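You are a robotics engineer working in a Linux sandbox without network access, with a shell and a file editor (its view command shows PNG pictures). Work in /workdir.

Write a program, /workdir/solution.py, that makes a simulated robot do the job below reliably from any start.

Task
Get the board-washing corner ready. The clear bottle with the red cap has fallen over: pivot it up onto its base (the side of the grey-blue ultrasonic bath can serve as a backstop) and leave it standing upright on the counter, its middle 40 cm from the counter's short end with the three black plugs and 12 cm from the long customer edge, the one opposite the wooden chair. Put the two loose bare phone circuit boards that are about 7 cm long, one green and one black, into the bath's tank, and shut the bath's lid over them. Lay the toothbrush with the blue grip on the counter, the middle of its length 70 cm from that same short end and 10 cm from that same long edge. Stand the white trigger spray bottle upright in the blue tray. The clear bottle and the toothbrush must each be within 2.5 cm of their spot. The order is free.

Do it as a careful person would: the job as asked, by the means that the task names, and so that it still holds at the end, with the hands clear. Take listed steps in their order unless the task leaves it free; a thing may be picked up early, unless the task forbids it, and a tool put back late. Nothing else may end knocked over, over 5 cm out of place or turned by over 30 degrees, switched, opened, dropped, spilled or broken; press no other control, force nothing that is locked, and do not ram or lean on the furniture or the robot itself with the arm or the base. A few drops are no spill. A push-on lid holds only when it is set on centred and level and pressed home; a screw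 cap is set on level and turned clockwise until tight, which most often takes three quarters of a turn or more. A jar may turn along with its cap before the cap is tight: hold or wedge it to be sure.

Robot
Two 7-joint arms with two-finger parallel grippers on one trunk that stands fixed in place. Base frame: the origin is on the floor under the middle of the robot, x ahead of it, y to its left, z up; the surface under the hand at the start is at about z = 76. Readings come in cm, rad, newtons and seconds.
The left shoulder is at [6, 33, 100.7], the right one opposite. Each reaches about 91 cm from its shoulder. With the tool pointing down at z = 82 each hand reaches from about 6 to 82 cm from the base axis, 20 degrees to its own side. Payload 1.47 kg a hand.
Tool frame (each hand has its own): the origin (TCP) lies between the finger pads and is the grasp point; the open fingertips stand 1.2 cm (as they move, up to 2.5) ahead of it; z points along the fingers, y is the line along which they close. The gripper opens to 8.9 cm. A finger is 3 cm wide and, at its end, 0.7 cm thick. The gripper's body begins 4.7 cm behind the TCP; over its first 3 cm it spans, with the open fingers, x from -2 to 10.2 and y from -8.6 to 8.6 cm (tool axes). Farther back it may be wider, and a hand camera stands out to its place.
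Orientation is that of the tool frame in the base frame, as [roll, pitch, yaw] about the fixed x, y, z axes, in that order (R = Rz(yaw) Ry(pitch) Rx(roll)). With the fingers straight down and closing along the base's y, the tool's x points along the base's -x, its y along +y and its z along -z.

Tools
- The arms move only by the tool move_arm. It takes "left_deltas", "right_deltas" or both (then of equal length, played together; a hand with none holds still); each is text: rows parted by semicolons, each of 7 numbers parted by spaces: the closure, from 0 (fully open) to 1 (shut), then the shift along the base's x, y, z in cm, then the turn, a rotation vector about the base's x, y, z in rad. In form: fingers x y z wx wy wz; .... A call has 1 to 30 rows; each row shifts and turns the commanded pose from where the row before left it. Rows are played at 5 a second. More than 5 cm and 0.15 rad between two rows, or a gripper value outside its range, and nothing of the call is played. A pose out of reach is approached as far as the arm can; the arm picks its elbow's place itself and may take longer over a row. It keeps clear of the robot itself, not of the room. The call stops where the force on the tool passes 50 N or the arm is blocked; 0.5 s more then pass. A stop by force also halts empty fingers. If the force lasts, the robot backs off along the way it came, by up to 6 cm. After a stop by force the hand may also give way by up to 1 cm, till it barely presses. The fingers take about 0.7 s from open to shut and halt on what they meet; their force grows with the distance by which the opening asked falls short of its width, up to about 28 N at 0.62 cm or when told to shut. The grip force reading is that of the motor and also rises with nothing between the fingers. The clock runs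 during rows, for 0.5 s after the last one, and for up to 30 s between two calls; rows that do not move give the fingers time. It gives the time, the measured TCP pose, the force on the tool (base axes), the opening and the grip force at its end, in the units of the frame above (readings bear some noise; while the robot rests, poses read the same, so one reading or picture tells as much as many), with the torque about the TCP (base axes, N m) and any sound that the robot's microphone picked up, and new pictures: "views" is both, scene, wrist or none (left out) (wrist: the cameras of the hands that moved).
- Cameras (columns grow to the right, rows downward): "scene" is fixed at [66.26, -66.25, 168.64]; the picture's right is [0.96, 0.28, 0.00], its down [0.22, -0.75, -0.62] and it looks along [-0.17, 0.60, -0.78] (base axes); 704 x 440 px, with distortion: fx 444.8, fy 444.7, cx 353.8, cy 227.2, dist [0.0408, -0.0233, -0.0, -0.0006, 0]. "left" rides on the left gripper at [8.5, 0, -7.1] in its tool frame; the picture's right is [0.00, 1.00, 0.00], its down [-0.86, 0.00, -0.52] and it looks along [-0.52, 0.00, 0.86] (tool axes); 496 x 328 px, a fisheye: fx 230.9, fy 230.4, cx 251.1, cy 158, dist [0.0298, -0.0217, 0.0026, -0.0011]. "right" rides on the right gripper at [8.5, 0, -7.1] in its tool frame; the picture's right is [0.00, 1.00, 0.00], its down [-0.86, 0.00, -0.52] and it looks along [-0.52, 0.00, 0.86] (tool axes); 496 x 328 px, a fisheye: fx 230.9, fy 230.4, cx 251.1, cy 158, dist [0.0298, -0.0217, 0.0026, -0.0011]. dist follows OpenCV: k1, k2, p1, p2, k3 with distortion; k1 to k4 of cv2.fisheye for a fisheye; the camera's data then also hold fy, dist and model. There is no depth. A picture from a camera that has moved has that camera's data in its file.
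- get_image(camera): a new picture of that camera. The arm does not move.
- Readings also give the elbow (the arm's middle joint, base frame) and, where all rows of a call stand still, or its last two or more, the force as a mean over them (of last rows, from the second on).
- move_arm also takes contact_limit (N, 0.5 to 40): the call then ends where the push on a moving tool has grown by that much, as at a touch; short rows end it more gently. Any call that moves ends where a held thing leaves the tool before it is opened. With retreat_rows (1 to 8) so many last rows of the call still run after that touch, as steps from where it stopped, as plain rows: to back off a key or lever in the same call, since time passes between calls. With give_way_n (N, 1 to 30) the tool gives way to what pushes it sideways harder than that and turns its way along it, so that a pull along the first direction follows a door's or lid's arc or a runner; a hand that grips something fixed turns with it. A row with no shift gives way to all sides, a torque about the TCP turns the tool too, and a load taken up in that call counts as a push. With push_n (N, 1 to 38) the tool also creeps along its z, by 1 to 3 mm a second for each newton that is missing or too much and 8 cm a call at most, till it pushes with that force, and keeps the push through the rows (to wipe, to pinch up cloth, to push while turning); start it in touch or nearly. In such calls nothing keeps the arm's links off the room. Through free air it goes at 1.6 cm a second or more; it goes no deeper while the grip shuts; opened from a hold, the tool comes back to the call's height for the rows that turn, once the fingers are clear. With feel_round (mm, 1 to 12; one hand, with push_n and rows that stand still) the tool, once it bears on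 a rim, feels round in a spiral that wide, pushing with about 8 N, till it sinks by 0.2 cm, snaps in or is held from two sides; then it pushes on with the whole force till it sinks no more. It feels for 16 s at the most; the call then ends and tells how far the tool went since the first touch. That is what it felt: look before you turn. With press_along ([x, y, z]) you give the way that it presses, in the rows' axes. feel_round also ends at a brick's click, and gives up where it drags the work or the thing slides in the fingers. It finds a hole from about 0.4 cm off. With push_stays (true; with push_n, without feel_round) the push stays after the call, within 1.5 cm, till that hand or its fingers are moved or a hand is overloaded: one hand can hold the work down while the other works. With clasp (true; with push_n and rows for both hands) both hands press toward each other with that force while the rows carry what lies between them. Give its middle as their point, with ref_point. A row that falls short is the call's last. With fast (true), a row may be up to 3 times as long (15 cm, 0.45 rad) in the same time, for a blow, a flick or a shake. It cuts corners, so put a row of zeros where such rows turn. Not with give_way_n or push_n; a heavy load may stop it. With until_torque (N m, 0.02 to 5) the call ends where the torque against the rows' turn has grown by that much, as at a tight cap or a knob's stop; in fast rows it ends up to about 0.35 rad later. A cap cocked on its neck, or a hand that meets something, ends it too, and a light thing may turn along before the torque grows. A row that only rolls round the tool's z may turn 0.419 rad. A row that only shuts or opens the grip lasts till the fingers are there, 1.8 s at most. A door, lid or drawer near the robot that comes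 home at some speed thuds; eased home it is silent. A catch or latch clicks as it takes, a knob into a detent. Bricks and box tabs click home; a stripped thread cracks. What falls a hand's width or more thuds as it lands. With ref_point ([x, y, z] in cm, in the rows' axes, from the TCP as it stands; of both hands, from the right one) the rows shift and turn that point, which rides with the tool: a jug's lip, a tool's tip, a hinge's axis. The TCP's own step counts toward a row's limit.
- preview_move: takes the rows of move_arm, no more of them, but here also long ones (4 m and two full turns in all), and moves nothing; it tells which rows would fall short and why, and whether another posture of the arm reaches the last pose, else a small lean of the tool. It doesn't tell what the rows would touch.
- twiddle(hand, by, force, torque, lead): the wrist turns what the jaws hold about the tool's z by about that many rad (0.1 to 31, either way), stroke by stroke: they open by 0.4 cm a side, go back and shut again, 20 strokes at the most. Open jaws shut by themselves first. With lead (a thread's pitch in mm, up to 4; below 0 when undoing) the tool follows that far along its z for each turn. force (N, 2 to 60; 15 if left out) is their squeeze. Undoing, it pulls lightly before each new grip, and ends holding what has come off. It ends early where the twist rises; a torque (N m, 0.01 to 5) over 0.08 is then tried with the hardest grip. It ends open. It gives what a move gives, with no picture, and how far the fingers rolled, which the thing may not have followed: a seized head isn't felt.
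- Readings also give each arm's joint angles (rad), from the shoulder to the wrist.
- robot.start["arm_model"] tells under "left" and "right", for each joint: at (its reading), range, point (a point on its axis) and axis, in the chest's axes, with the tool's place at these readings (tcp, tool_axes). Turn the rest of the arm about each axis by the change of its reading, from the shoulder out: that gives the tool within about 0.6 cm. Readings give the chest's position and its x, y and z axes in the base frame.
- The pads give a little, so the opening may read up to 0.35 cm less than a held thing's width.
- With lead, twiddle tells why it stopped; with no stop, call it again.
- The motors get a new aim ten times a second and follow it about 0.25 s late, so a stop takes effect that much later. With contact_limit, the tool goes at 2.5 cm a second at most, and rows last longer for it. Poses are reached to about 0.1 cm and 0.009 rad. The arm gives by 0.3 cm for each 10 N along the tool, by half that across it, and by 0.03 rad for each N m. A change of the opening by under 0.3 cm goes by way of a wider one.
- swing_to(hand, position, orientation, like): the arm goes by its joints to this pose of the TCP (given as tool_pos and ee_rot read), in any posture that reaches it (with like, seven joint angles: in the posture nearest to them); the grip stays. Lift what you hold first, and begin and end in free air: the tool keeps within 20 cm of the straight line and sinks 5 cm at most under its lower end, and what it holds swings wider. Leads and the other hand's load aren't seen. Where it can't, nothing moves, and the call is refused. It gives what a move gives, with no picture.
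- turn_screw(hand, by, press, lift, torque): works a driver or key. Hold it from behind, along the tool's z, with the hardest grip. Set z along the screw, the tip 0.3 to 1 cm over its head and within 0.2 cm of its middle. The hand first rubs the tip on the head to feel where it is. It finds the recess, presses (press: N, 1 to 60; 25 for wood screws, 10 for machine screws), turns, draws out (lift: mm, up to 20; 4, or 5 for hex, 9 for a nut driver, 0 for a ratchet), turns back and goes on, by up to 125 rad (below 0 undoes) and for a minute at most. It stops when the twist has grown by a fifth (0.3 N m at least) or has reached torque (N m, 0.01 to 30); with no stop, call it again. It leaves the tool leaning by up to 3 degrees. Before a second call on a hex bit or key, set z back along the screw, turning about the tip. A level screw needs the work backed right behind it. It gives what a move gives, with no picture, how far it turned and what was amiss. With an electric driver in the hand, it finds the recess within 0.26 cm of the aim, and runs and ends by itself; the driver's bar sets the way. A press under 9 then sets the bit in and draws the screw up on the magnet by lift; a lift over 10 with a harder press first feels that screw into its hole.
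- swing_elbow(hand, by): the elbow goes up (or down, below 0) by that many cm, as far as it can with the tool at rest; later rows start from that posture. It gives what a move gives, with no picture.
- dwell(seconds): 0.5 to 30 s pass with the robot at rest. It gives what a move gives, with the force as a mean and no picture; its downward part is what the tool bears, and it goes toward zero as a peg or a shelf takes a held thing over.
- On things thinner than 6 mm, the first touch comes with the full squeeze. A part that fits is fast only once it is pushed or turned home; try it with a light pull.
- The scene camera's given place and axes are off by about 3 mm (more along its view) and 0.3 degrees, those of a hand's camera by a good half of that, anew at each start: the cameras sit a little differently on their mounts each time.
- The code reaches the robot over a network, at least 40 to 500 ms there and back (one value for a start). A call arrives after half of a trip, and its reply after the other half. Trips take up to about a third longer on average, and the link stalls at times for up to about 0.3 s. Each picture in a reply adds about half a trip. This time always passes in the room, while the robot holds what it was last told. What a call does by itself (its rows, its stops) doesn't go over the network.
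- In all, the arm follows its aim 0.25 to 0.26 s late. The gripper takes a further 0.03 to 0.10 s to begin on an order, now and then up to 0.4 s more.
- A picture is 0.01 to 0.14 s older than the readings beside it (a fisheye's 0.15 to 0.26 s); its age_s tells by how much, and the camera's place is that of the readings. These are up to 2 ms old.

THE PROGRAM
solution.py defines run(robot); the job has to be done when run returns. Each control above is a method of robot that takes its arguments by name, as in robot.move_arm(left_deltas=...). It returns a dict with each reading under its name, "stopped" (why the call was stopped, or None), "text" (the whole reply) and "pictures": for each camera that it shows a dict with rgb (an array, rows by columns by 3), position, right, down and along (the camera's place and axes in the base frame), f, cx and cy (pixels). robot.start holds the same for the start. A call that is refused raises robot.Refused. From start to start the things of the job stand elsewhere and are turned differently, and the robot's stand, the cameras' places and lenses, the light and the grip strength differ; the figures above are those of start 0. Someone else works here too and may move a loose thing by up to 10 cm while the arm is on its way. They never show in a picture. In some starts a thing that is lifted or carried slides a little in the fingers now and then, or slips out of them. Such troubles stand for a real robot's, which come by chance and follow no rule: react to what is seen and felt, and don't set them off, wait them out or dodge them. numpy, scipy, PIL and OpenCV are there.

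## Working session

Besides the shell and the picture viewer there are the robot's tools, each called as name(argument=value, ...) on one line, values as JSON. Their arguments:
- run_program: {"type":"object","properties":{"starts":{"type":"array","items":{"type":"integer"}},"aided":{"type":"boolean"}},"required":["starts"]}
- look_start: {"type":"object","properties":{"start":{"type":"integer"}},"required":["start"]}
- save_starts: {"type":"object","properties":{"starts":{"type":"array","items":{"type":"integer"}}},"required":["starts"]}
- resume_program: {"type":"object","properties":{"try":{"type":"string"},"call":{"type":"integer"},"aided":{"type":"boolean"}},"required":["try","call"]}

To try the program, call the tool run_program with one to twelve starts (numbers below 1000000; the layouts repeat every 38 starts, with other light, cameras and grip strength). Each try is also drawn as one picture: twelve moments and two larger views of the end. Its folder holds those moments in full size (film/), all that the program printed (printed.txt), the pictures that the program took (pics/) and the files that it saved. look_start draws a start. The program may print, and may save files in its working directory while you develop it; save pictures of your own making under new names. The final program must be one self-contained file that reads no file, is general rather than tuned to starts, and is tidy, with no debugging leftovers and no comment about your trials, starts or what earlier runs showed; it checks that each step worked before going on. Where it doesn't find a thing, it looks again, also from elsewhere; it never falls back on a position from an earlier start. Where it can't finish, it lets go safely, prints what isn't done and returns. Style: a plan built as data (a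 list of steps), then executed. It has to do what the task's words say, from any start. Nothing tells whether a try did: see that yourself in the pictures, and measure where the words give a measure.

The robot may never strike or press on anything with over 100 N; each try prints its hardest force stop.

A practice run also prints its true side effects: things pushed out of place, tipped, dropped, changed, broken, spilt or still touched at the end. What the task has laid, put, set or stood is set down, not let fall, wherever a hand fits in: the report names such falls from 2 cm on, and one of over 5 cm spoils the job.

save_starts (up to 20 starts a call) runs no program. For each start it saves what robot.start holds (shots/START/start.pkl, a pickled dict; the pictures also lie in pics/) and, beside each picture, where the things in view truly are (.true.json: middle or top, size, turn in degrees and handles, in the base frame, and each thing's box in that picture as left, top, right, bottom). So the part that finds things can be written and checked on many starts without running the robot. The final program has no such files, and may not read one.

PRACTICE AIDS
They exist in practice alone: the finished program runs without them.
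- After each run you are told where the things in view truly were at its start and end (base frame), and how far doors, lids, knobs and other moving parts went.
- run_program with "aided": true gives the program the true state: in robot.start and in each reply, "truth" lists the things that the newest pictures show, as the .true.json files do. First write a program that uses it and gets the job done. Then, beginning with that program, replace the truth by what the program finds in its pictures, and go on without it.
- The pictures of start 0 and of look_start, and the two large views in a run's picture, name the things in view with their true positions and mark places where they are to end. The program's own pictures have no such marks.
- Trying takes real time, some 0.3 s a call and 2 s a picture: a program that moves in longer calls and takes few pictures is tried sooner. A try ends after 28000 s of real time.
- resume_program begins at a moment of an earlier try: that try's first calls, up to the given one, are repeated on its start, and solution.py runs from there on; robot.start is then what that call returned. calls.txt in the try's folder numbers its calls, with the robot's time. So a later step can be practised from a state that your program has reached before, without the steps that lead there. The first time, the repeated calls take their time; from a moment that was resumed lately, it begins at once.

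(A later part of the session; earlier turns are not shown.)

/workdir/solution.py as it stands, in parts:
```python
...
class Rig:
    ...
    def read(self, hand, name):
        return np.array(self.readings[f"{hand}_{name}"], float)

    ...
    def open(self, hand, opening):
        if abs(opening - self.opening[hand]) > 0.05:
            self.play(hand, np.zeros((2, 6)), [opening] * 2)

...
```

```bash
cd /workdir && cat src/50_vision.py
```

```text
# -------------------------------------------------------------------------------------- vision
# A thing is found by drawing its coloured parts as a camera would see them, and sliding and turning
# that drawing over the picture, both laid flat onto a level plane at the height of those parts.

IN, OUT, ANY = 1, 2, 3                      # a part has the colour, lacks it, or tells nothing


def ramp(values, low, high):
    return np.clip((values - low) / (high - low), 0, 1)


class Tones:
    """Of each pixel of a flattened picture: lightness, and red and blue as logarithms against green."""

    def __init__(self, rgb, pitch):
        red, green, blue = np.log(np.maximum(rgb, 0) + 0.04).transpose(2, 0, 1)
        self.red, self.blue, self.light, self.pitch = red - green, blue - green, rgb.mean(2), pitch
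        self.green = -(self.red + self.blue) / 2

    def square(self, size):
        return np.ones((int(size / self.pitch) | 1,) * 2, np.uint8)

    def against(self, operation, size):
        """Lightness relative to the surroundings, with dark or bright things under that size taken out."""
        return self.light / (cv2.morphologyEx(self.light, operation, self.square(size)) + 1e-3)

    def dark(self, full, none, size=8):
        return ramp(self.against(cv2.MORPH_CLOSE, size), none, full)

    def pale(self):
        """Where nothing dark or coloured is near."""
        return cv2.erode(ramp(np.hypot(self.red, self.blue), 0.16, 0.08) * ramp(self.light, 0.35, 0.5), self.square(1))

    def corroded(self):
        """Where a greenish spot is near."""
        spots = cv2.GaussianBlur(-self.red - 2 * np.maximum(self.blue, 0), (0, 0), 0.2 / self.pitch)
        return ramp(cv2.dilate(spots, self.square(7)), 0.05, 0.09)


COLOURS = {
    "worktop": lambda t: ramp(t.light - 3 * np.maximum(t.blue, 0), 0.45, 0.8),
    "slate": lambda t: ramp(t.blue - t.red, 0.08, 0.18) * ramp(t.red, -0.04, -0.09) * ramp(t.blue, 0, 0.04),
    "not slate": lambda t: 1 - COLOURS["slate"](t),
    "red": lambda t: ramp(t.red, 0.25, 0.55) * ramp(np.abs(t.blue), 0.35, 0.2),
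    "blue": lambda t: ramp(t.blue, 0.12, 0.24) * ramp(t.red, 0.05, -0.05),
    "teal": lambda t: ramp(t.red, -0.1, -0.32) * ramp(np.abs(t.blue), 0.2, 0.12),
    "green": lambda t: ramp(t.green, 0.03, 0.1) * ramp(t.blue, 0.02, -0.02),
    "black": lambda t: t.dark(0.48, 0.8) * ramp(np.hypot(t.red, t.blue), 0.22, 0.12) * (0.6 + 0.4 * t.corroded()),
    "dark": lambda t: t.dark(0.5, 0.85),
    "dim": lambda t: t.dark(0.62, 0.88),
    "glass": lambda t: ramp(t.red, -0.015, -0.05) * ramp(t.red, -0.16, -0.11) * ramp(t.blue, 0.09, 0.05),
    "speck": lambda t: t.dark(0.85, 1.0, 3) * t.pale(),
    "ridge": lambda t: ramp(t.against(cv2.MORPH_OPEN, 1.5), 1.0, 1.1) * t.pale(),
}


def box(low, high):
    return np.array(list(product(*zip(low, high))), float)


def drum(*rings):
    """Points on circles round the z axis, each given by its height and radius."""
    return np.array([(radius * np.cos(angle), radius * np.sin(angle), z)
                     for z, radius in rings for angle in np.radians(np.arange(0, 360, 20))])


class Look(NamedTuple):
    """How a thing shows when it rests in one way."""
    rest: Pose                              # the thing's pose where its anchor is at the origin and its yaw zero
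    height: float                           # of the anchor, the middle of its most striking part
    size: float                             # of that part
    reach: float                            # of the drawing round the anchor
    pitch: float                            # of the drawing's pixels
    ring: float                             # width of the surroundings that should lack the colour
    layers: tuple                           # weight, colour, and parts in the order of painting
    needs: float                            # the least quality of a fit
    turns: range = range(0, 360, 15)
    depth: float = 45                       # from the customer edge, within which it is first looked for


def at_rest(x=0.0, y=0.0, z=0.0, axes=np.eye(3)):
    return Pose(np.array([x, y, z], float), axes)


def board_looks(colour, shade):
    """An L-shaped plate, either face up; its two shields may gleam."""
    shields = [(ANY, box((-2.9, -0.7, 0.1), (-0.6, 1.4, 0.1))), (ANY, box((2.3, -1.5, 0.1), (3.3, 0.1, 0.1)))]
    main, tab = box((-3.6, -2.2, 0.1), (1.9, 2.2, 0.1)), box((1.9, -2.2, 0.1), (3.6, 0.6, 0.1))
    plate = [(IN, main), (IN, tab), *shields]
    layers = ((0.55, colour, plate), (0.25, shade, plate), (0.2, shade, [(IN, tab), (ANY, main), *shields]))
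    return [Look(at_rest(axes=turn(X, roll)), 0.1, 5, 5.5, 0.08, 0.8, layers, needs, depth=28)
            for roll, needs in ((0, 0.54), (180, 0.61))]


def counter_layers():
    """The white top ends at the customer edge, and at the short end as far as the socket board."""
    everything = (ANY, box((-20, -99, 0), (99, 20, 0)))
    yield 0.5, "worktop", [everything, (OUT, box((-5, -75, 0), (0, 0, 0))), (IN, box((0, -75, 0), (4, 0, 0)))]
    yield 0.5, "worktop", [everything, (OUT, box((0, 0, 0), (22, 8, 0))), (IN, box((0, -6, 0), (22, 0, 0)))]


def bath_layers():
    """The housing, the tank's mouth, and the display and key; the open lid may hide some of each."""
    body, desk = box((-5.2, -7.8, 0.5), (5.2, 7.8, 9.8)), box((-5.1, -13.3, 0.5), (5.1, -7.8, 7))
    mouth = box((-3.85, -6.5, 9.8), (3.85, 6.5, 9.8))
    display, key = box((-3.5, -12.4, 7), (-1.7, -8.9, 7)), box((1.9, -11.4, 7), (3.3, -10, 7))
    lid = (ANY, lid_pose(at_rest(), LID_OPEN).at(box((0, -8, 0), (10.6, 8, 1))))
    yield 0.35, "slate", [(IN, desk), (ANY, display), (ANY, key), (IN, body), (ANY, mouth), lid]
    yield 0.4, "not slate", [(IN, mouth), lid]
    yield 0.25, "not slate", [(IN, display), (IN, key), (OUT, body)]


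def sprayer_layers():
    """Collar, trigger and nozzle each count for themselves; the white head hides parts of them."""
    collar, trigger = drum((20.7, 1.55), (23, 1.55)) - 0.25 * X, box((-4.55, -0.5, 20.2), (-4.05, 0.5, 24))
    nozzle, nozzle_top = (box((-6, -0.8, z), (-4.75, 0.8, 26.65)) for z in (25.3, 26.65))
    head = [(OUT, box((-4.6, -1.3, 24), (2.6, 1.3, 26.9))), (OUT, box((-2, -1.3, 23.5), (3.5, 1.3, 25)))]
    body = (ANY, box((-5.2, -3, 1), (5.2, 3, 10)))
    yield 0.4, "teal", [body, (ANY, trigger), (IN, collar), *head]
    yield 0.2, "teal", [body, (ANY, collar), (IN, trigger), (ANY, nozzle), *head]
    yield 0.4, "teal", [(ANY, trigger), (IN, nozzle), *head, (IN, nozzle_top)]


CAP = [(IN, drum((17.5, 1.7), (20.2, 1.7)))]
SHOULDER = [(ANY, drum((0, 3.3), (10.6, 3.3))), (IN, drum((10.6, 3.3), (11.7, 3.2), (16.6, 1.4))), (ANY, CAP[0][1])]
LOOKS = {
    "counter": [Look(at_rest(-13, 35), 0, 0, 50, 0.2, 8, tuple(counter_layers()), 0.65, range(-66, 67, 6))],
    "bath": [Look(at_rest(), 9.8, 16, 17, 0.1, 1.0, tuple(bath_layers()), 0.65)],
    "bottle": [Look(at_rest(-18.75, 0, 3.2, turn(Y, 90)), 3.2, 3.2, 12, 0.1, 0.8,
                    ((0.65, "red", CAP), (0.35, "glass", SHOULDER)), 0.52, range(0, 360, 10)),
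               Look(at_rest(), 18.75, 3.4, 5, 0.06, 0.7, ((1, "red", CAP),), 0.75, range(1))],
    "tray": [Look(at_rest(), 1, 11, 12, 0.15, 1, ((1, "blue", [(IN, box((-7.9, -4.9, 0.3), (7.9, 4.9, 1.6)))]),),
                  0.7, range(0, 180, 10))],
    "brush": [Look(at_rest(3.5), 0.7, 2.5, 14.5, 0.1, 0.6, (
        (0.7, "blue", [(IN, box((-7.1, -0.7, 0.4), (0.1, 0.7, 1.1)))]),
        (0.15, "ridge", [(ANY, box((0, -0.3, 0.7), (8, 0.3, 0.7))), (IN, box((2.8, -0.25, 0.7), (6.2, 0.25, 0.7)))]),
        (0.15, "speck", [(IN, box((6.8, -0.5, 0.8), (9.3, 0.5, 1.6)))])), 0.55, range(0, 360, 10))],
    "sprayer": [Look(at_rest(), 22, 3, 11, 0.08, 0.6, tuple(sprayer_layers()), 0.55, depth=30)],
    "green board": board_looks("green", "dim"),
    "black board": board_looks("black", "dark"),
}


def balanced(rgb):
    """Scales a picture so that the counter's white becomes 1; burnt-out pixels stay without colour."""
    light = rgb.mean(2) + 1
    white = np.percentile(light, 88)
    sound = np.where(rgb.max(2) < 250, light, 0)
    bright = sound >= min(0.85 * white, np.percentile(sound, 96))
    cast = np.median((rgb[bright] + 1) / light[bright, None], axis=0)
    return (np.minimum(rgb / cast, 255 / cast.max()) / white).astype(np.float32)


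class View:
    """A picture, balanced to the white of the counter, and the camera that took it."""

    def __init__(self, picture, robot_spheres):
        self.origin = np.array(picture["position"], float)
        self.axes = np.array([picture["right"], picture["down"], picture["along"]], float)
        self.focal = np.array([picture["f"], picture.get("fy", picture["f"])])
        self.centre = np.array([picture["cx"], picture["cy"]])
        self.dist, self.fisheye = picture["dist"], picture["model"] == "fisheye"
        rgb = np.asarray(picture["rgb"], np.float32)
        self.clear = np.zeros(rgb.shape[:2], np.uint8)
        cv2.circle(self.clear, self.centre.astype(int).tolist(), int(1.12 * self.focal[0]), 1, -1)
        ranges = np.linalg.norm(robot_spheres[:, :3] - self.origin, axis=1)
        for pixel, radius, distance in zip(self.project(robot_spheres[:, :3]), robot_spheres[:, 3], ranges):
            if distance > radius + 4:
                cv2.circle(self.clear, pixel.astype(int).tolist(), int(self.focal[0] * (radius + 0.45) / distance), 0, -1)
        self.rgb = balanced(rgb)

    def project(self, points):
        """Pixels of the points; those that the lens can't take in lie far outside the picture."""
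        local = (points - self.origin) @ self.axes.T
        off_axis = np.hypot(local[..., 0], local[..., 1]) + 1e-9
        angle = np.arctan2(off_axis, local[..., 2])
        radius = angle if self.fisheye else np.tan(np.minimum(angle, 1.0))
        radius = radius * np.polyval([*(self.dist[::-1] if self.fisheye else self.dist[1::-1]), 1], radius ** 2)
        return self.centre + self.focal * local[..., :2] * (np.where(angle < 1.3, radius, 9) / off_axis)[..., None]


class Patch:
    """What a view shows of a level square round a point, as if seen from straight above."""

    def __init__(self, view, middle, reach, pitch, hiders):
        self.eye, self.middle, self.pitch, self.half = view.origin, middle, pitch, int(reach / pitch)
        ticks = np.arange(-self.half, self.half + 1) * pitch
        pixels = view.project(middle + ticks[:, None] * X + ticks[:, None, None] * Y).astype(np.float32)
        self.tones = Tones(cv2.remap(view.rgb, pixels, None, cv2.INTER_LINEAR, None, cv2.BORDER_REPLICATE), pitch)
        self.clear = cv2.remap(view.clear, pixels, None, cv2.INTER_NEAREST)
        for corners in hiders:
            if corners[:, 2].max() > middle[2] + 0.5 and corners[:, 2].min() < self.eye[2] - 3:
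                self.paint(self.clear, np.clip(corners, [-999, -999, middle[2]], 999), 0, middle)
        self.signs = cache(self.sign)

    def sign(self, colour):
        """Up to 0.5 where a pixel has the colour, down to -0.5 where it lacks it, and 0 where it is hidden."""
        signs = ((COLOURS[colour](self.tones) - 0.5) * self.clear).astype(np.float32)
        return cv2.GaussianBlur(signs, (0, 0), 0.14 / self.pitch)

    def paint(self, canvas, corners, value, middle):
        """Fills the outline that the corners have from the camera, on a square canvas round the middle."""
        sight = corners - self.eye
        flat = self.eye + sight * ((middle[2] - self.eye[2]) / np.minimum(sight[:, 2:], -3))
        pixels = (flat - middle)[:, :2] / self.pitch + len(canvas) // 2
        cv2.fillConvexPoly(canvas, cv2.convexHull(np.round(pixels * 16).astype(np.int32)), value, cv2.LINE_8, 4)

    def stencils(self, look, anchor):
        """For each layer its weight, its colour, and which pixels round the anchor should have and lack it."""
        pose, side = anchor.times(look.rest), 2 * int(look.reach / self.pitch) + 1
        brush = cv2.getStructuringElement(cv2.MORPH_ELLIPSE, (2 * round(look.ring / self.pitch) + 1,) * 2)
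        for weight, colour, parts in look.layers:
            canvas = np.zeros((side, side), np.uint8)
            for role, corners in parts:
                self.paint(canvas, pose.at(corners), role, anchor.p + look.height * UP)
            inside = (canvas == IN).astype(np.uint8)
            around = cv2.dilate(inside, brush) * ((canvas == 0) | (canvas == OUT))
            if inside.any() and around.any():
                shown = min(1, inside.sum() * self.pitch ** 2 / 1.2)
                yield weight * shown, colour, *(mask / np.float32(mask.sum()) for mask in (inside, around))

    def match(self, look, yaw):
        """Slides the drawing over the patch; returns the best score and the anchor's pose for it."""
        scores = np.zeros((2 * (self.half - int(look.reach / self.pitch)) + 1,) * 2)
        for weight, colour, inside, around in self.stencils(look, level(self.middle, yaw)):
            scores += weight * cv2.matchTemplate(self.signs(colour), inside - around, cv2.TM_CCORR)
        row, column = np.array(np.unravel_index(scores.argmax(), scores.shape)) - len(scores) // 2
        return float(scores.max()), level(self.middle + self.pitch * (column * X + row * Y), yaw)

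    def judge(self, look, anchor):
        """How well the parts in clear view stand out from their surroundings, and their share of the drawing."""
        column, row = np.round((anchor.p - self.middle)[:2] / self.pitch).astype(int) + self.half
        half = int(look.reach / self.pitch)
        window = np.s_[row - half:row + half + 1, column - half:column + half + 1]
        total, share = 0.0, 1e-6
        for weight, colour, inside, around in self.stencils(look, anchor):
            seen, surroundings = (np.sum(self.clear[window] * mask) + 1e-6 for mask in (inside, around))
            part = weight * min(seen, 2 * surroundings) * (seen > 0.02)
            total += part * np.sum(self.signs(colour)[window] * (inside / seen - around / surroundings))
            share += part
        return total / share, share


class Sighting(NamedTuple):
    pose: Pose
    margin: float                           # by which the fit of what is in clear view beats the look's needs
    share: float                            # of the drawing in clear view
    doubt: float                            # how far off the pose may be


def fit(look, view, hiders, seed, slack, yaws):
    """The best fit of a look with its anchor near the seed, first roughly and then finely."""
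    def patch(point, slack, pitch):
        return Patch(view, level(point).p + look.height * UP, look.reach + slack, pitch, hiders)

    def ranked(patch, yaws):
        return sorted((patch.match(look, yaw) for yaw in yaws), key=itemgetter(0), reverse=True)

    if view.origin[2] < TOP + look.height + 8:
        return None
    rough = patch(seed, slack, 3 * look.pitch)
    if rough.clear.mean() < 0.05:
        return None
    leads = ranked(rough, yaws)[:3]
    score, anchor = leads[0]
    fine = patch(anchor.p, 12 * look.pitch, look.pitch)
    score, anchor = ranked(fine, [lead.yaw for _, lead in leads])[0]
    for step in look.turns.step / np.array([2, 4, 8, 16]) if len(yaws) > 1 else []:
        score, anchor = max((score, anchor), *ranked(fine, (anchor.yaw - step, anchor.yaw + step)), key=itemgetter(0))
    quality, share = fine.judge(look, anchor)
    sight = view.origin - fine.middle
    return Sighting(anchor.times(look.rest), quality - look.needs, share, 0.2 + 0.012 * (sight @ sight) / sight[2] / share)


def seeds(look, view, hiders, counter, allowed):
    """Allowed places where the look's first colour stands out at about its size."""
    middle = counter.at((25, -70, look.height))
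    if view.origin[2] < middle[2] + 8:
        return
    patch = Patch(view, middle, 80, 0.4, hiders)
    ticks = np.arange(-patch.half, patch.half + 1) * patch.pitch
    places = middle + ticks[:, None] * X + ticks[:, None, None] * Y
    colour = (patch.signs(look.layers[0][1]) + 0.5) * patch.clear * (counter.local(places)[..., 0] > 0)
    narrow, wide = (cv2.GaussianBlur(colour, (0, 0), factor * look.size / patch.pitch) for factor in (0.3, 0.7))
    contrast = (narrow - wide) * allowed(places)
    for _ in range(4):
        row, column = np.unravel_index(contrast.argmax(), contrast.shape)
        if contrast[row, column] > 0.06:
            yield places[row, column]
        cv2.circle(contrast, (int(column), int(row)), int(0.8 * look.size / patch.pitch), 0, -1)


def hiders_of(name, things):
    """Corners of the boxes that may hide the thing."""
    own = {name, "counter", "robot", *{"bath": ["lid"]}.get(name, [])}
    return [pose.at(box(middle - half - radius, middle + half + radius))
            for other, pose in things.items() if other not in own for middle, half, radius in SHAPES[other]]


def surest(sightings):
    """Of the convincing sightings that agree with the best one, that with the least doubt."""
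    good = [seen for seen in sightings if seen and seen.margin > 0 and seen.share > 0.6 and seen.doubt < 3]
    best = max(good, key=lambda seen: seen.margin * seen.share ** 2 / (1 + seen.doubt), default=None)
    return min((seen for seen in good if seen.pose.near(best.pose, 3, 20)), key=attrgetter("doubt"), default=None)


def look_of(name, pose):
    """The look of a thing that rests in this pose, and the pose of that look's anchor."""
    anchors = [(look, pose.times(look.rest.inverse())) for look in LOOKS[name]]
    return max(anchors, key=lambda entry: entry[1].R[2, 2])


def track(name, views, things, doubt):
    """Looks for a thing round its last pose, which stands if it agrees with a view that is less sure.

    Returns a sighting or None, and whether that place is in view at all.
    """
    last, hiders = things[name], hiders_of(name, things)
    usual, anchor = look_of(name, last)
    glimpses = [fit(usual, view, hiders, anchor.p, 0.6, [anchor.yaw]) for view in views]
    glimpses = [seen for seen in glimpses if seen and seen.share > 0.3 and seen.doubt < 2.5]
    if not glimpses:
        return None, False

    def agrees(seen):
        return seen.margin > 0 and seen.pose.near(last, 0.6 * (doubt + seen.doubt), 180 if len(usual.turns) == 1 else 20)

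    glimpse, kept = min(glimpses, key=attrgetter("doubt")), Sighting(last, 0, 0, doubt)
    if agrees(glimpse) and glimpse.doubt > 1.1 * doubt:
        return kept, True
    looks = [look for look in LOOKS[name] if look.height == usual.height]
    sighting = surest(fit(look, view, hiders, anchor.p, 3, look.turns) for look in looks for view in views)
    if sighting and not (sighting.doubt > 1.1 * doubt and (agrees(sighting) or agrees(glimpse))):
        return sighting, True
    return kept if sighting or agrees(glimpse) else None, True


def detect(name, views, things):
    """Looks for a thing on the part of the counter where it belongs, and near its last pose."""
    counter, hiders = things["counter"], hiders_of(name, things)

    def allowed(look, places):
        x, y, _ = np.moveaxis(counter.local(places), -1, 0)
        return (x < look.depth) & (y < 0) | (apart(places, things[name].p) < 13 if name in things else False)

    found = [fit(look, view, hiders, seed, look.size / 2 + 1, look.turns) for look in LOOKS[name] for view in views
             for seed in seeds(look, view, hiders, counter, partial(allowed, look))]
    return surest(seen for seen in found if seen and allowed(LOOKS[name][0], seen.pose.p))


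def find_counter(views):
    look = LOOKS["counter"][0]
    return surest(fit(look, view, [], 50 * X, 45, look.turns) for view in views)


def find_in_tank(name, views, things):
    looks = [look._replace(rest=look.rest.raised(TANK_FLOOR), height=TANK_FLOOR + 0.3, needs=0.35) for look in LOOKS[name]]
    hiders = hiders_of(name, things)
    return surest(fit(look, view, hiders, things["bath"].p, 3.5, look.turns) for look in looks for view in views)
```

```bash
cd /workdir && cat src/70_job.py src/80_plan.py
```

```text
# ------------------------------------------------------------------------------------- the job

THINGS = ("bath", "bottle", "tray", "sprayer", "brush", *BOARDS)
USUAL_AREAS = {"bath": (24, -28), "bottle": (16, -30), "green board": (14, -20), "black board": (14, -20),
               "tray": (20, -62), "brush": (30, -66), "sprayer": (14, -100)}
SEARCH_AREAS = ((8, -32), (30, -16), (10, -50), (40, -34), (30, -66), (8, -76), (20, -96), (12, -120))


class NoWay(Trouble):
    """Something is in the way, so trying again at once won't help."""


class Job:
    """What is known of the things on the counter, and the skills that handle them."""

    def __init__(self, robot):
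        self.rig = Rig(robot)
        self.views = self.rig.views()
        self.things = {"robot": Pose(np.zeros(3), np.eye(3))}   # the last known poses
        self.doubts = {}                    # how far off they may be; a lost thing has no entry
        self.misses = defaultdict(list)     # for each thing, the approaches that ended in a failed grasp
        self.parked = set()
        self.lid_shut = False

    # ---- getting about

    def planner(self, **checks):
        rig = self.rig
        return Planner(rig.arms, {hand: rig.pose(hand) for hand in HANDS},
                       {hand: rig.read(hand, "joint angles") for hand in HANDS}, Solids(self.things), **checks)

    def rise(self, hand):
        """Brings the hand up to where it can swing."""
        rig, pose = self.rig, self.rig.pose(hand)
        if pose.p[2] < SAFE_HEIGHT - 2:
            route = self.planner().onward(ways_up(rig.arms[hand], pose, rig.opening[hand]), hand)
            if route:
                rig.move(hand, route.legs["rise"].poses)
            elif rig.move(hand, [pose.raised(8), rig.arms[hand].above(pose)], limit=10):
                raise Trouble(f"the {hand} hand met something on its way up")

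    def park(self, hand):
        if hand not in self.parked:
            arm = self.rig.arms[hand]
            side = np.sign(arm.shoulder[1])
            pose = Pose(np.array([26, side * 60, SAFE_HEIGHT + 4]), downward(side * 50))
            postures = arm.postures(pose)
            self.rise(hand)
            self.rig.swing(hand, pose, postures[np.argmin(np.abs(postures[:, 2]))])
            self.parked.add(hand)

    def go(self, route):
        """Brings the route's hand to its first pose, with the other arm out of the way."""
        hand = route.hand
        for other in set(HANDS) - {hand}:
            self.park(other)
        self.parked.discard(hand)
        if route.swing is not None:
            self.rise(hand)
            self.rig.swing(hand, self.rig.arms[hand].above(route.poses[0]), route.swing)
        self.rig.open(hand, route.legs["look"].opening)
        self.rig.move(hand, [route.poses[0]])

    # ---- looking

    def believe(self, name, pose, doubt):
        self.things[name], self.doubts[name] = pose, doubt
        if name == "counter":
            self.things["fixtures"] = pose
        if name == "bath":
            self.things["lid"] = lid_pose(pose, LID_OPEN)

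    def notice(self, wanted=None, held=None):
        """Updates the things that the newest views show, and returns their names."""
        seen = set()
        for name in THINGS:
            if name == held or self.in_tank(name) or (name == "bath" and self.lid_shut):
                continue
            sighting, worth_a_search = None, True
            if name in self.doubts:
                sighting, worth_a_search = track(name, self.views, self.things, self.doubts[name])
            if not sighting and (worth_a_search or name == wanted):
                sighting = detect(name, self.views, self.things)
            if sighting:
                self.believe(name, sighting.pose, sighting.doubt)
                seen.add(name)
        return seen

    def look(self, hand, wanted=None, held=None):
        self.views = self.rig.look(hand)
        return self.notice(wanted, held)

    def take_views(self, options):
        """Takes pictures from one of these poses; tells whether one could be reached."""
        route = self.planner().fresh(options)
        if route:
            self.go(route)
            self.views = self.rig.look(route.hand)
        return bool(route)

    def search(self, name):
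        """Looks for a thing where it was, then along the counter, and for a board lastly in the tank."""
        counter, last = self.things["counter"], self.things.get(name)
        places = counter.at([(*area, 0) for area in (USUAL_AREAS[name], *SEARCH_AREAS)])
        stations = [top_views(place, counter) for place in sorted(places, key=partial(apart, last.p if last else places[0]))]
        if last:
            stations.insert(0, side_views(last) if name == "sprayer" else top_views(last.p, counter))
        for options in stations:
            if self.take_views(options) and name in self.notice(name) and self.doubts[name] < 1.3:
                return
        self.doubts.pop(name, None)
        if name in BOARDS and last and self.take_views(tank_views(self.things["bath"])):
            if sighting := find_in_tank(name, self.views, self.things):
                self.believe(name, sighting.pose, sighting.doubt)
                raise Trouble(f"the {name} has fallen into the tank")
        raise NoWay(f"the {name} is not to be seen")

    def survey(self):
        """Finds the counter and the bath, and whatever lies about."""
        stations = [views_of(np.array([45, y, TOP]), (0, 30, -30), (23, 35)) for y in (30, 0, -30)]
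        while not (sighting := find_counter(self.views)):
            if not stations:
                raise NoWay("the counter is not to be seen")
            self.take_views(stations.pop(0))
        self.believe("counter", sighting.pose, 3.0)
        self.notice()
        for area in ((12, -18), (20, -64), (10, -100)):
            counter = self.things["counter"]
            if self.take_views(top_views(counter.at((*area, 0)), counter)):
                if sighting := track("counter", self.views, self.things, self.doubts["counter"])[0]:
                    self.believe("counter", sighting.pose, sighting.doubt)
                self.notice()
        if self.doubts.get("bath", np.inf) > 1.5:
            self.search("bath")

    def close_in(self, name, options):
        """Moves up to a thing, and returns a route planned on what is seen from there."""
        rig, misses = self.rig, self.misses[name]
        dead_ends = [approach for approach in misses if sum(approach[1].near(pose, 2.5, 10) for _, pose in misses) > 1]
        for _ in range(6):
            if name not in self.doubts:
                self.search(name)
            route = self.planner().fresh(options(), dead_ends)
            if not route:
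                raise NoWay(f"no free way to handle the {name} was found")
            self.go(route)
            hand = route.hand
            if name not in self.look(hand, name) or self.doubts[name] > 1.3:
                dead_ends.append((hand, rig.pose(hand)))
                self.search(name)
                continue
            nearby = [option for option in options() if option.poses[0].near(rig.pose(hand), 2.5, 10)]
            route = self.planner(approve=rig.can_follow).onward(nearby, hand)
            if route:
                rig.open(hand, route.legs["look"].opening)
                rig.move(hand, [route.poses[0]])
                return route
            dead_ends.append((hand, rig.pose(hand)))
        raise NoWay(f"the hand could not be brought up to the {name}")

    # ---- handling

    def touch_down(self, hand, goal):
        """Lowers the fingertips gently; tells whether they met something at the goal's height."""
        early = self.rig.move(hand, [goal.raised(1.0)], pace=1.5, limit=3)
        met = not early and self.rig.move(hand, [goal.raised(-0.8)], pace=0.2, limit=3)
        return met and self.rig.pose(hand).p[2] < goal.p[2] + 0.55

    def grasp(self, name, route):
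        """Takes hold of the thing, and returns its pose in the tool frame."""
        rig, hand, reach = self.rig, route.hand, route.legs["reach"]
        grip, goal = reach.grip, reach.poses[-1]
        reached = self.touch_down(hand, goal) if grip.on_counter else not rig.move(hand, [goal], pace=1.5, limit=3)
        if reached:
            rig.squeeze(hand, grip)
        if not (reached and rig.holds(hand, grip)):
            self.misses[name].append((hand, route.poses[0]))
            self.let_go(hand, grip.opening, [route.poses[0]])
            raise Trouble(f"the fingers did not get hold of the {name}")
        return goal.inverse().times(self.things[name])

    def carry(self, name, hand, grip, poses, pace=2.0, limit=None):
        touched = self.rig.move(hand, poses, pace, limit)
        if not self.rig.holds(hand, grip):
            raise Trouble(f"the {name} slipped from the fingers")
        return touched

    def set_down(self, name, hand, grip, poses):
        """Lowers the held thing through the poses until it rests; returns how far over the last one."""
        end = poses[-1]
        if not (self.carry(name, hand, grip, [*poses[:-1], end.raised(0.6)], 1.0, 3.5)
                or self.carry(name, hand, grip, [end.raised(-1.5)], 0.25, 3.5)):
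            raise Trouble(f"the {name} found no support")
        return self.rig.pose(hand).p[2] - end.p[2]

    def let_go(self, hand, opening, poses):
        self.rig.open(hand, opening)
        self.rig.move(hand, poses, pace=1.5)

    def give_up(self, name, hand, grip, held, trail):
        """Takes the thing back the way it came, if it is still held, and lets go; it must be found anew."""
        rig = self.rig
        with suppress(Trouble):
            if rig.holds(hand, grip):
                self.carry(name, hand, grip, [rig.pose(hand).raised(0.3), *trail[:0:-1]], pace=1.2)
                self.set_down(name, hand, grip, trail[:1])
        with suppress(Trouble):
            if rig.holds(hand, grip):
                rig.move(hand, [rig.pose(hand).raised(-30)], pace=1.0, limit=1.5)
        pose = rig.pose(hand).times(held)
        self.things[name] = Pose(np.array([*pose.p[:2], self.things[name].p[2]]), pose.R)
        del self.doubts[name]
        self.let_go(hand, grip.opening, [rig.pose(hand).raised(5)])

    def transfer(self, name, options):
        """Picks a thing up, carries it over its goal, looks once more, and sets it down."""
        rig, route = self.rig, self.close_in(name, options)
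        hand, reach = route.hand, route.legs["reach"]
        held, grip = self.grasp(name, route), reach.grip
        trail = [rig.pose(hand)]

        def bring():
            for leg, pace in (("lift", 1.0), ("carry", 2.0)):
                self.carry(name, hand, grip, route.legs[leg].poses, pace)
                trail.extend(route.legs[leg].poses)

        try:
            bring()
            before, self.views = dict(self.things), rig.look(hand)
            self.things[name] = rig.pose(hand).times(held)
            seen = self.notice(held=name)
            self.things[name] = before[name]
            if any(other not in before or not self.things[other].near(before[other], 0.6, 180) for other in seen):
                route = self.planner().onward(reach.onward(rig.pose(hand)), hand)
                if not route:
                    raise Trouble(f"the place for the {name} is no longer free")
                bring()
            if self.set_down(name, hand, grip, route.legs["lower"].poses) > 2.0:
                raise Trouble(f"the {name} met something before it was down")
        except Trouble:
            self.give_up(name, hand, grip, held, trail)
            raise
        self.believe(name, rig.pose(hand).times(held), 0.9)
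        self.let_go(hand, route.legs["leave"].opening, route.legs["leave"].poses)
        self.confirm(name, hand)

    def confirm(self, name, hand):
        """Looks where a thing that was just handled has come to rest."""
        if name not in self.look(hand, name) and not self.in_tank(name):
            self.search(name)

    # ---- skills

    def lay_brush(self):
        self.transfer("brush", lambda: brush_options(self.things))

    def put_board(self, name):
        self.transfer(name, lambda: tank_options(self.things, name))

    def put_free_board(self, name):
        if name not in self.things:
            raise NoWay(f"the {name} is not in sight yet")
        self.put_board(name)

    def shift_board(self, name):
        self.transfer(name, lambda: shift_options(self.things, name))

    def drag_board(self, name):
        rig, route = self.rig, self.close_in(name, lambda: drag_options(self.things, name))
        hand, goal, end = route.hand, route.legs["reach"].poses[-1], route.legs["drag"].poses[-1]
        rig.open(hand, 0)
        if self.touch_down(hand, goal):
            rig.move(hand, [end.raised(rig.pose(hand).p[2] - goal.p[2] - 0.1)], pace=0.6, limit=12)
            self.believe(name, self.things[name].shifted((rig.pose(hand).p - goal.p) * [1, 1, 0]), 2.0)
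        else:
            self.misses[name].append((hand, route.poses[0]))
        rig.move(hand, [rig.pose(hand).backed(LOOK_BACK)])
        rig.open(hand, WIDEST)
        self.confirm(name, hand)

    def free_and_put_board(self, name):
        """Puts a board into the tank or, where there is no room for that, first moves it to a freer place."""
        for skill in (self.put_board, self.shift_board):
            try:
                return skill(name)
            except NoWay:
                if name not in self.doubts:
                    raise
        return self.drag_board(name)

    def pivot_bottle(self):
        """Holds the cap and pivots the bottle, whose base bears lightly on the counter all the way."""
        rig, route = self.rig, self.close_in("bottle", self.pivot_options)
        hand, arc = route.hand, route.legs["raise"].poses + route.legs["pivot"].poses
        held = self.grasp("bottle", route)
        sag, trail = 0.2, [rig.pose(hand)]
        try:
            for poses in (arc[i:i + 3] for i in range(0, len(arc), 3)):
                self.carry("bottle", hand, CAP_GRIP, [pose.raised(-sag) for pose in poses], pace=1.2)
                trail += poses
                rig.play(hand, np.zeros((3, 6)))
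                borne = BOTTLE_WEIGHT + rig.read(hand, "mean force")[2]
                sag += 0.2 if borne < 0.7 else -np.clip((borne - 4) / 40, 0, 0.4)
        except Trouble:
            self.give_up("bottle", hand, CAP_GRIP, held, trail)
            raise
        self.believe("bottle", level(rig.pose(hand).at(held.p)), 0.9)
        self.let_go(hand, CAP_GRIP.opening, route.legs["leave"].poses)
        self.confirm("bottle", hand)

    def pivot_options(self):
        if self.bottle_stands():
            raise Trouble("the bottle is standing already")
        return pivot_options(self.things)

    def move_bottle(self, options):
        def while_standing():
            if not self.bottle_stands():
                raise NoWay("the bottle is not standing")
            return options()
        self.transfer("bottle", while_standing)

    def clear_bottle_from_boards(self):
        boards = [name for name in BOARDS if name in self.things and not self.in_tank(name)]
        self.move_bottle(lambda: aside_options(self.things, boards) if boards else spot_options(self.things))

    def place_bottle(self):
        self.move_bottle(lambda: spot_options(self.things))

    def shut_lid(self):
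        """Pushes the lid over and presses it lightly, to feel that it lies on the rim."""
        if not all(map(self.in_tank, BOARDS)):
            raise NoWay("a board is still outside the tank")
        self.take_views(tank_views(self.things["bath"]))
        self.notice("bath")
        rig, route = self.rig, self.planner().fresh(lid_options(self.things))
        if not route:
            raise NoWay("no free way to the lid was found")
        self.go(route)
        hand, arc = route.hand, route.legs["push"].poses
        try:
            if rig.move(hand, [*route.legs["reach"].poses, *arc[:-1]], pace=1.0, limit=12):
                raise Trouble("the lid resisted")
            met = rig.move(hand, [arc[-1].raised(-1.0)], pace=0.2, limit=5)
            self.lid_shut = met and abs(rig.pose(hand).p[2] - arc[-1].p[2]) < 0.5
        finally:
            rig.move(hand, [rig.pose(hand).backed(LOOK_BACK)])
        if self.lid_shut:
            self.things["lid"] = lid_pose(self.things["bath"], 0)
        self.look(hand)

    def stand_sprayer(self):
        self.search("tray")
        self.search("sprayer")
        self.transfer("sprayer", lambda: sprayer_options(self.things))

    def inspect(self):
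        """Looks over the places where things were left."""
        counter = self.things["counter"]
        if self.take_views(top_views(counter.at((14, -56, 0)), counter)):
            self.notice()

    def withdraw(self):
        for hand in HANDS:
            self.park(hand)

    # ---- checks

    def knows(self, *names):
        return all(name in self.doubts for name in names)

    def on_spot(self, name, spot):
        return self.knows(name) and apart(self.things[name].p, self.things["counter"].at(spot)) < 1.7

    def in_tank(self, name):
        if name not in BOARDS or not self.knows(name, "bath"):
            return False
        x, y, z = self.things["bath"].local(self.things[name].p)
        return abs(x) < 3.8 and abs(y) < 6.5 and z > TANK_FLOOR - 1

    def bottle_stands(self):
        return self.knows("bottle") and self.things["bottle"].R[2, 2] > 0.95

    def bottle_on_spot(self):
        return self.bottle_stands() and self.on_spot("bottle", BOTTLE_SPOT)

    def bottle_clear_of_boards(self):
        return all(self.in_tank(name) or (apart(self.things[name].p, self.things["bottle"].p) > 14
                                          if self.knows(name, "bottle") else self.bottle_on_spot())
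                   for name in BOARDS)

    def sprayer_in_tray(self):
        if not self.knows("sprayer", "tray"):
            return False
        u, v, _ = self.things["tray"].local(self.things["sprayer"].p)
        return abs(u) < 2.8 and abs(v) < 1.8


# ------------------------------------------------------------------------------------ the plan


class Step(NamedTuple):
    what: str
    do: Callable
    done: Callable
    asked: bool = True                      # False for a step that only eases a later one


SURVEY = Step("find the counter and the bath", Job.survey, lambda job: job.knows("counter", "bath"))
PLAN = [
    *(Step(f"put the {name} into the tank if it lies free",
           partial(Job.put_free_board, name=name), partial(Job.in_tank, name=name), asked=False) for name in BOARDS),
    Step("pivot the bottle up onto its base", Job.pivot_bottle, Job.bottle_stands),
    Step("stand the bottle clear of the boards", Job.clear_bottle_from_boards, Job.bottle_clear_of_boards, asked=False),
    *(Step(f"put the {name} into the tank",
           partial(Job.free_and_put_board, name=name), partial(Job.in_tank, name=name)) for name in BOARDS),
    Step("stand the bottle on its spot", Job.place_bottle, Job.bottle_on_spot),
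    Step("shut the lid", Job.shut_lid, lambda job: job.lid_shut),
    Step("lay the toothbrush on its spot", Job.lay_brush, lambda job: job.on_spot("brush", BRUSH_SPOT)),
    Step("stand the spray bottle in the tray", Job.stand_sprayer, Job.sprayer_in_tray),
]
ROUNDS = 3
TRIES = 4


def attempt(what, action):
    """Runs an action; tells whether another try at once could help."""
    try:
        action()
    except Trouble as trouble:
        print(f"{what}: {trouble}")
        return not isinstance(trouble, NoWay)
    return True


def carry_out(step, job):
    for _ in range(TRIES):
        if step.done(job) or not attempt(step.what, partial(step.do, job)):
            break
    return step.done(job)


def run(robot):
    job = Job(robot)
    undone = [step for step in PLAN if step.asked]
    for _ in range(ROUNDS if carry_out(SURVEY, job) else 0):
        for step in PLAN:
            carry_out(step, job)
        attempt("inspect the work", job.inspect)
        undone = [step for step in PLAN if step.asked and not step.done(job)]
        if not undone:
            break
    attempt("draw the arms back", job.withdraw)
    print("Not done: " + "; ".join(step.what for step in undone) if undone else "All steps are done.")
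```

```bash
cd /workdir && cat dev/hook.py dev/build.py; ls dev runs | head -80
```

```text
import sys, pickle, time, os
sys.path.insert(0, '/workdir/dev')
import world, types
np.set_printoptions(precision=2, suppress=True, linewidth=200)
_P = types.SimpleNamespace(**globals())
_S = dict(truth={}, fresh={}, n=0, calls=0, t0=time.time())
_call = Rig.call
import builtins
_LOG = open('log.txt', 'w', buffering=1)
def log(*a): builtins.print(*a, file=_LOG)
def print(*a): log(*a); builtins.print(*a)
def _take(reply):
    if reply.get('pictures'):
        T = world.keyed(reply.get('truth') or [])
        _S['fresh'] = T; _S['truth'].update(T)
        pickle.dump(dict(pictures=reply['pictures'], truth=T, all=dict(_S['truth']), readings={k: v for k, v in reply.items() if k not in ('pictures', 'text', 'truth')}, things={k: tuple(v) for k, v in _S['job'].things.items()} if 'job' in _S else {}, doubts=dict(_S['job'].doubts) if 'job' in _S else {}, tag=_S.get('tag')), open('look%02d.pkl' % _S['n'], 'wb'))
        log('      [look %d]' % _S['n']); _S['n'] += 1
def call(self, control, **a):
    r = _call(self, control, **a); _S['calls'] += 1
    h = a.get('hand') or ('left' if 'left_deltas' in a else 'right')
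    L = {**self.readings, **r}
    if control == 'preview_move':
        log('    #%d preview' % _S['calls'], r['text'][:200]); return r
    log('    #%d %s %s t%.0f' % (_S['calls'], control[:2], h[0], L['time_s']), L[h + '_tool_pos'], 'F', r.get(h + '_mean force', L[h + '_wrist_force']), 'q', np.round(L[h + '_joint angles'], 1), 'w', L[h + '_grip_width'], 'lim', a.get('contact_limit', ''), 'TOUCH' if 'as was asked' in (r['stopped'] or '') else r['stopped'] or '', [l[:160] for l in r['text'].split('\n') if not l.startswith(('left_', 'right_', 'time', 'chest', 'stopped in', 'truth', '{', '[', 'left joints', 'right joints', 'picture'))] or '')
    _take(r); return r
Rig.call = call
_init = Job.__init__
def init(self, robot):
    _init(self, robot); _take(robot.start); _S['job'] = self
Job.__init__ = init
_attempt = attempt
def attempt(what, action):
    log('==', what, '(real %.0f s)' % (time.time() - _S['t0'])); _S['tag'] = what
    return _attempt(what, action)
def _true(name):
    F = dict(_S['truth'])
    F.pop('lid', None)
    if 'lid' in _S['fresh']: F['lid'] = _S['fresh']['lid']
    return world.poses(_P, F).get(name), any(world.NAMES.get(k) == name for k in _S['fresh'])
def _err(name, pose):
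    true, fresh = _true(name)
    if true is None: return ''
    if name == 'bottle':
        d = pose.at((0, 0, 19)) - true.at((0, 0, 19)); y = 0 if pose.R[2, 2] > .9 else wrapped(heading(pose.R[:, 2]) - heading(true.R[:, 2]))
    elif name == 'counter':
        return 'err spots %s %s' % tuple(true.local(pose.at(s))[:2] - s[:2] for s in (BOTTLE_SPOT, BRUSH_SPOT))
    else:
        d = pose.p - true.p; y = wrapped(pose.yaw - true.yaw)
        if name == 'tray': y = (y + 90) % 180 - 90
        if pose.R[2, 2] * true.R[2, 2] < 0: y = 999
    bad = (np.linalg.norm(d[:2]) > 1.5 or abs(y) > 12) and fresh
    return 'err %s %.0f%s%s' % (d, y, '' if fresh else ' stale', ' BAD' if bad else '')
def _wrap(f, label):
    def g(name, *a):
        t0 = time.time(); r = f(name, *a); s = r[0] if label == 'track' else r
        if label == 'track' and not r[1]: return r
        log('      %s %s' % (label, name), 'None' if not s else ('kept' if s.share == 0 else 'm%.2f sh%.2f d%.2f' % s[1:]) + ' %s %.0f ' % (s.pose.p, s.pose.yaw) + _err(name, s.pose), '%.1fs' % (time.time() - t0))
        return r
    return g
track, detect, find_in_tank = _wrap(track, 'track'), _wrap(detect, 'detect'), _wrap(find_in_tank, 'tank')
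_fc = find_counter
def find_counter(views):
    s = _fc(views); log('      counter', s and ('m%.2f sh%.2f d%.2f ' % s[1:] + _err('counter', s.pose))); return s
import sys,glob
mode=sys.argv[1] if len(sys.argv)>1 else ''
src=''.join(open(f).read() for f in sorted(glob.glob('/workdir/src/*.py'))).rstrip()+'\n'
open('/workdir/dev/prog.py','w').write(src)
if mode=='lib': sys.exit()
if mode: src+=f'\n\nMODE={mode!r}\n'+open('/workdir/dev/hook.py').read()
open('/workdir/solution.py','w').write(src)
print(len(src.split('\n')),'lines')
dev:
__pycache__
base.py
build.py
data.py
dbg.py
dumps.py
feas.py
flat.py
flip.py
hook.py
kin.py
lst.py
mont.py
ov.py
prog.py
tab.py
two.sh
veval.py
vshow.py
world.py

runs:
003_start0
004_start0
005_start0
006_start0
007_start10
008_start0
009_start0
010_start0
010_start10
010_start11
011_start41
011_start43
011_start44
011_start46
011_start50
011_start52
011_start58
011_start63
011_start67
011_start69
011_start70
011_start73
012_start41
```

```bash
cd /workdir && python3 dev/build.py dev && OMP_NUM_THREADS=1 python3 -c "import ast;ast.parse(open('solution.py').read())"
```

```text
1767 lines
```

run_program(starts=[0,10], aided=true)

```text
start 0: the program ran to its end; ended at 453 s after 188 calls; force stops 0; side effects: none; picture: runs/013_start0/film.png
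truly, at the start (base frame, cm): bath fluid bottle middle [52.3, 18.2, 79.4], turned 92.0 degrees; customer side top [47.5, -28.0, 76.0], turned 90.0 degrees; corroded green phone board middle [44.3, 39.2, 76.1], turned -21.0 degrees; ultrasonic tank top [68.5, 20.0, 81.3], turned 90.0 degrees; bath lid middle [62.2, 20.0, 91.7], turned to 100.0 degrees (shut 0.0, open 100.0); board brush middle [72.5, -15.0, 76.8], turned 82.0 degrees; alcohol spray middle [43.5, -43.8, 89.5], turned 55.0 degrees; blue parts tray top [57.0, -12.0, 76.3], turned 90.0 degrees; lid middle [43.1, 18.2, 78.9], turned 92.0 degrees; blue parts tray middle [57.0, -12.0, 76.8], turned 90.0 degrees; alcohol spray trigger middle [41.4, -46.8, 98.5], turned to -0.0 degrees (shut 0.0, open 20.0); black phone battery middle [66.0, -12.5, 76.3], turned 86.0 degrees; blue phone battery middle [66.5, -2.5, 76.3], turned 104.0 degrees; bath start key middle [71.1, 9.3, 83.1], slid to -0.0 (shut 0.0, open 0.2)
truly, at the end (base frame, cm): bath fluid bottle middle [47.0, 13.7, 85.9], turned 165.0 degrees; customer side top [47.5, -28.0, 76.0], turned 90.0 degrees; bath lid middle [69.0, 20.0, 86.3], turned to -0.0 degrees (shut 0.0, open 100.0); board brush middle [45.2, -16.3, 76.8], turned 100.0 degrees; alcohol spray middle [57.0, -12.9, 89.9], turned 91.0 degrees; blue parts tray top [57.0, -12.0, 76.3], turned 90.0 degrees
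truly, parts that move: bath lid turns from 0 (shut) to 100 (open) degrees: 100 at the start, -0 to 100 on the way, -0 at the end; alcohol spray trigger turns from 0 (shut) to 20 (open) degrees: -0 at the start, -0 to -0 on the way, -0 at the end; bath start key slides from 0 (shut) to 2 (open) mm: -0 at the start, -0 to -0 on the way, -0 at the end; warmer key slides from 0 (shut) to 2 (open) mm: -0 at the start, -0 to -0 on the way, -0 at the end; tweezer leg turns from 0 (shut) to 3 (open) degrees: -0 at the start, -0 to -0 on the way, -0 at the end
put the black board into the tank if it lies free: the black board is not in sight yet
lay the toothbrush on its spot: the right arm stopped in row 2 (right hand): the held thing left the tool; the commanded pose is now the measured one
All steps are done.

start 10: the program ran to its end; ended at 671 s after 260 calls; force stops 0; side effects: spirit spray tipped; spirit spray on the floor; parts tray was pushed out of place; picture: runs/013_start10/film.png
truly, at the start (base frame, cm): bath fluid bottle middle [62.8, 24.9, 79.2], turned 90.0 degrees; customer side top [57.5, -23.0, 76.0], turned 90.0 degrees; corroded green phone board middle [67.6, 32.6, 76.1], turned 83.0 degrees; ultrasonic tank top [78.5, 25.0, 81.3], turned 90.0 degrees; corroded black phone board middle [61.7, 48.1, 76.1], turned 7.0 degrees; bath lid middle [72.2, 25.0, 91.7], turned to 100.0 degrees (shut 0.0, open 100.0); board brush middle [82.5, -10.0, 76.8], turned 82.0 degrees; alcohol spray middle [50.5, -61.0, 89.5], turned -122.0 degrees; blue parts tray top [66.7, -5.2, 76.3], turned -78.0 degrees; lid middle [53.6, 24.9, 79.1], turned 90.0 degrees
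truly, at the end (base frame, cm): bath fluid bottle middle [57.3, 16.8, 85.9], turned 3.0 degrees; customer side top [57.5, -23.0, 76.0], turned 90.0 degrees; ultrasonic tank top [78.5, 25.0, 81.3], turned 90.0 degrees; bath lid middle [79.0, 25.0, 86.3], turned to -0.0 degrees (shut 0.0, open 100.0); board brush middle [55.3, -12.9, 76.8], turned 82.0 degrees; alcohol spray middle [-44.9, -92.2, 2.7], turned -70.0 degrees; blue parts tray top [67.3, 0.2, 76.3], turned -84.0 degrees
truly, parts that move: bath lid turns from 0 (shut) to 100 (open) degrees: 100 at the start, -0 to 100 on the way, -0 at the end; alcohol spray trigger turns from 0 (shut) to 20 (open) degrees: -0 at the start, -0 to -0 on the way, -0 at the end; bath start key slides from 0 (shut) to 2 (open) mm: -0 at the start, -0 to -0 on the way, -0 at the end; warmer key slides from 0 (shut) to 2 (open) mm: -0 at the start, -0 to -0 on the way, -0 at the end; tweezer leg turns from 0 (shut) to 3 (open) degrees: -0 at the start, -0 to -0 on the way, -0 at the end
put the green board into the tank if it lies free: no free way to handle the green board was found
stand the spray bottle in the tray: the sprayer met something before it was down
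stand the spray bottle in the tray: the sprayer is not to be seen
stand the spray bottle in the tray: the sprayer is not to be seen
stand the spray bottle in the tray: the sprayer is not to be seen
Not done: stand the spray bottle in the tray
```

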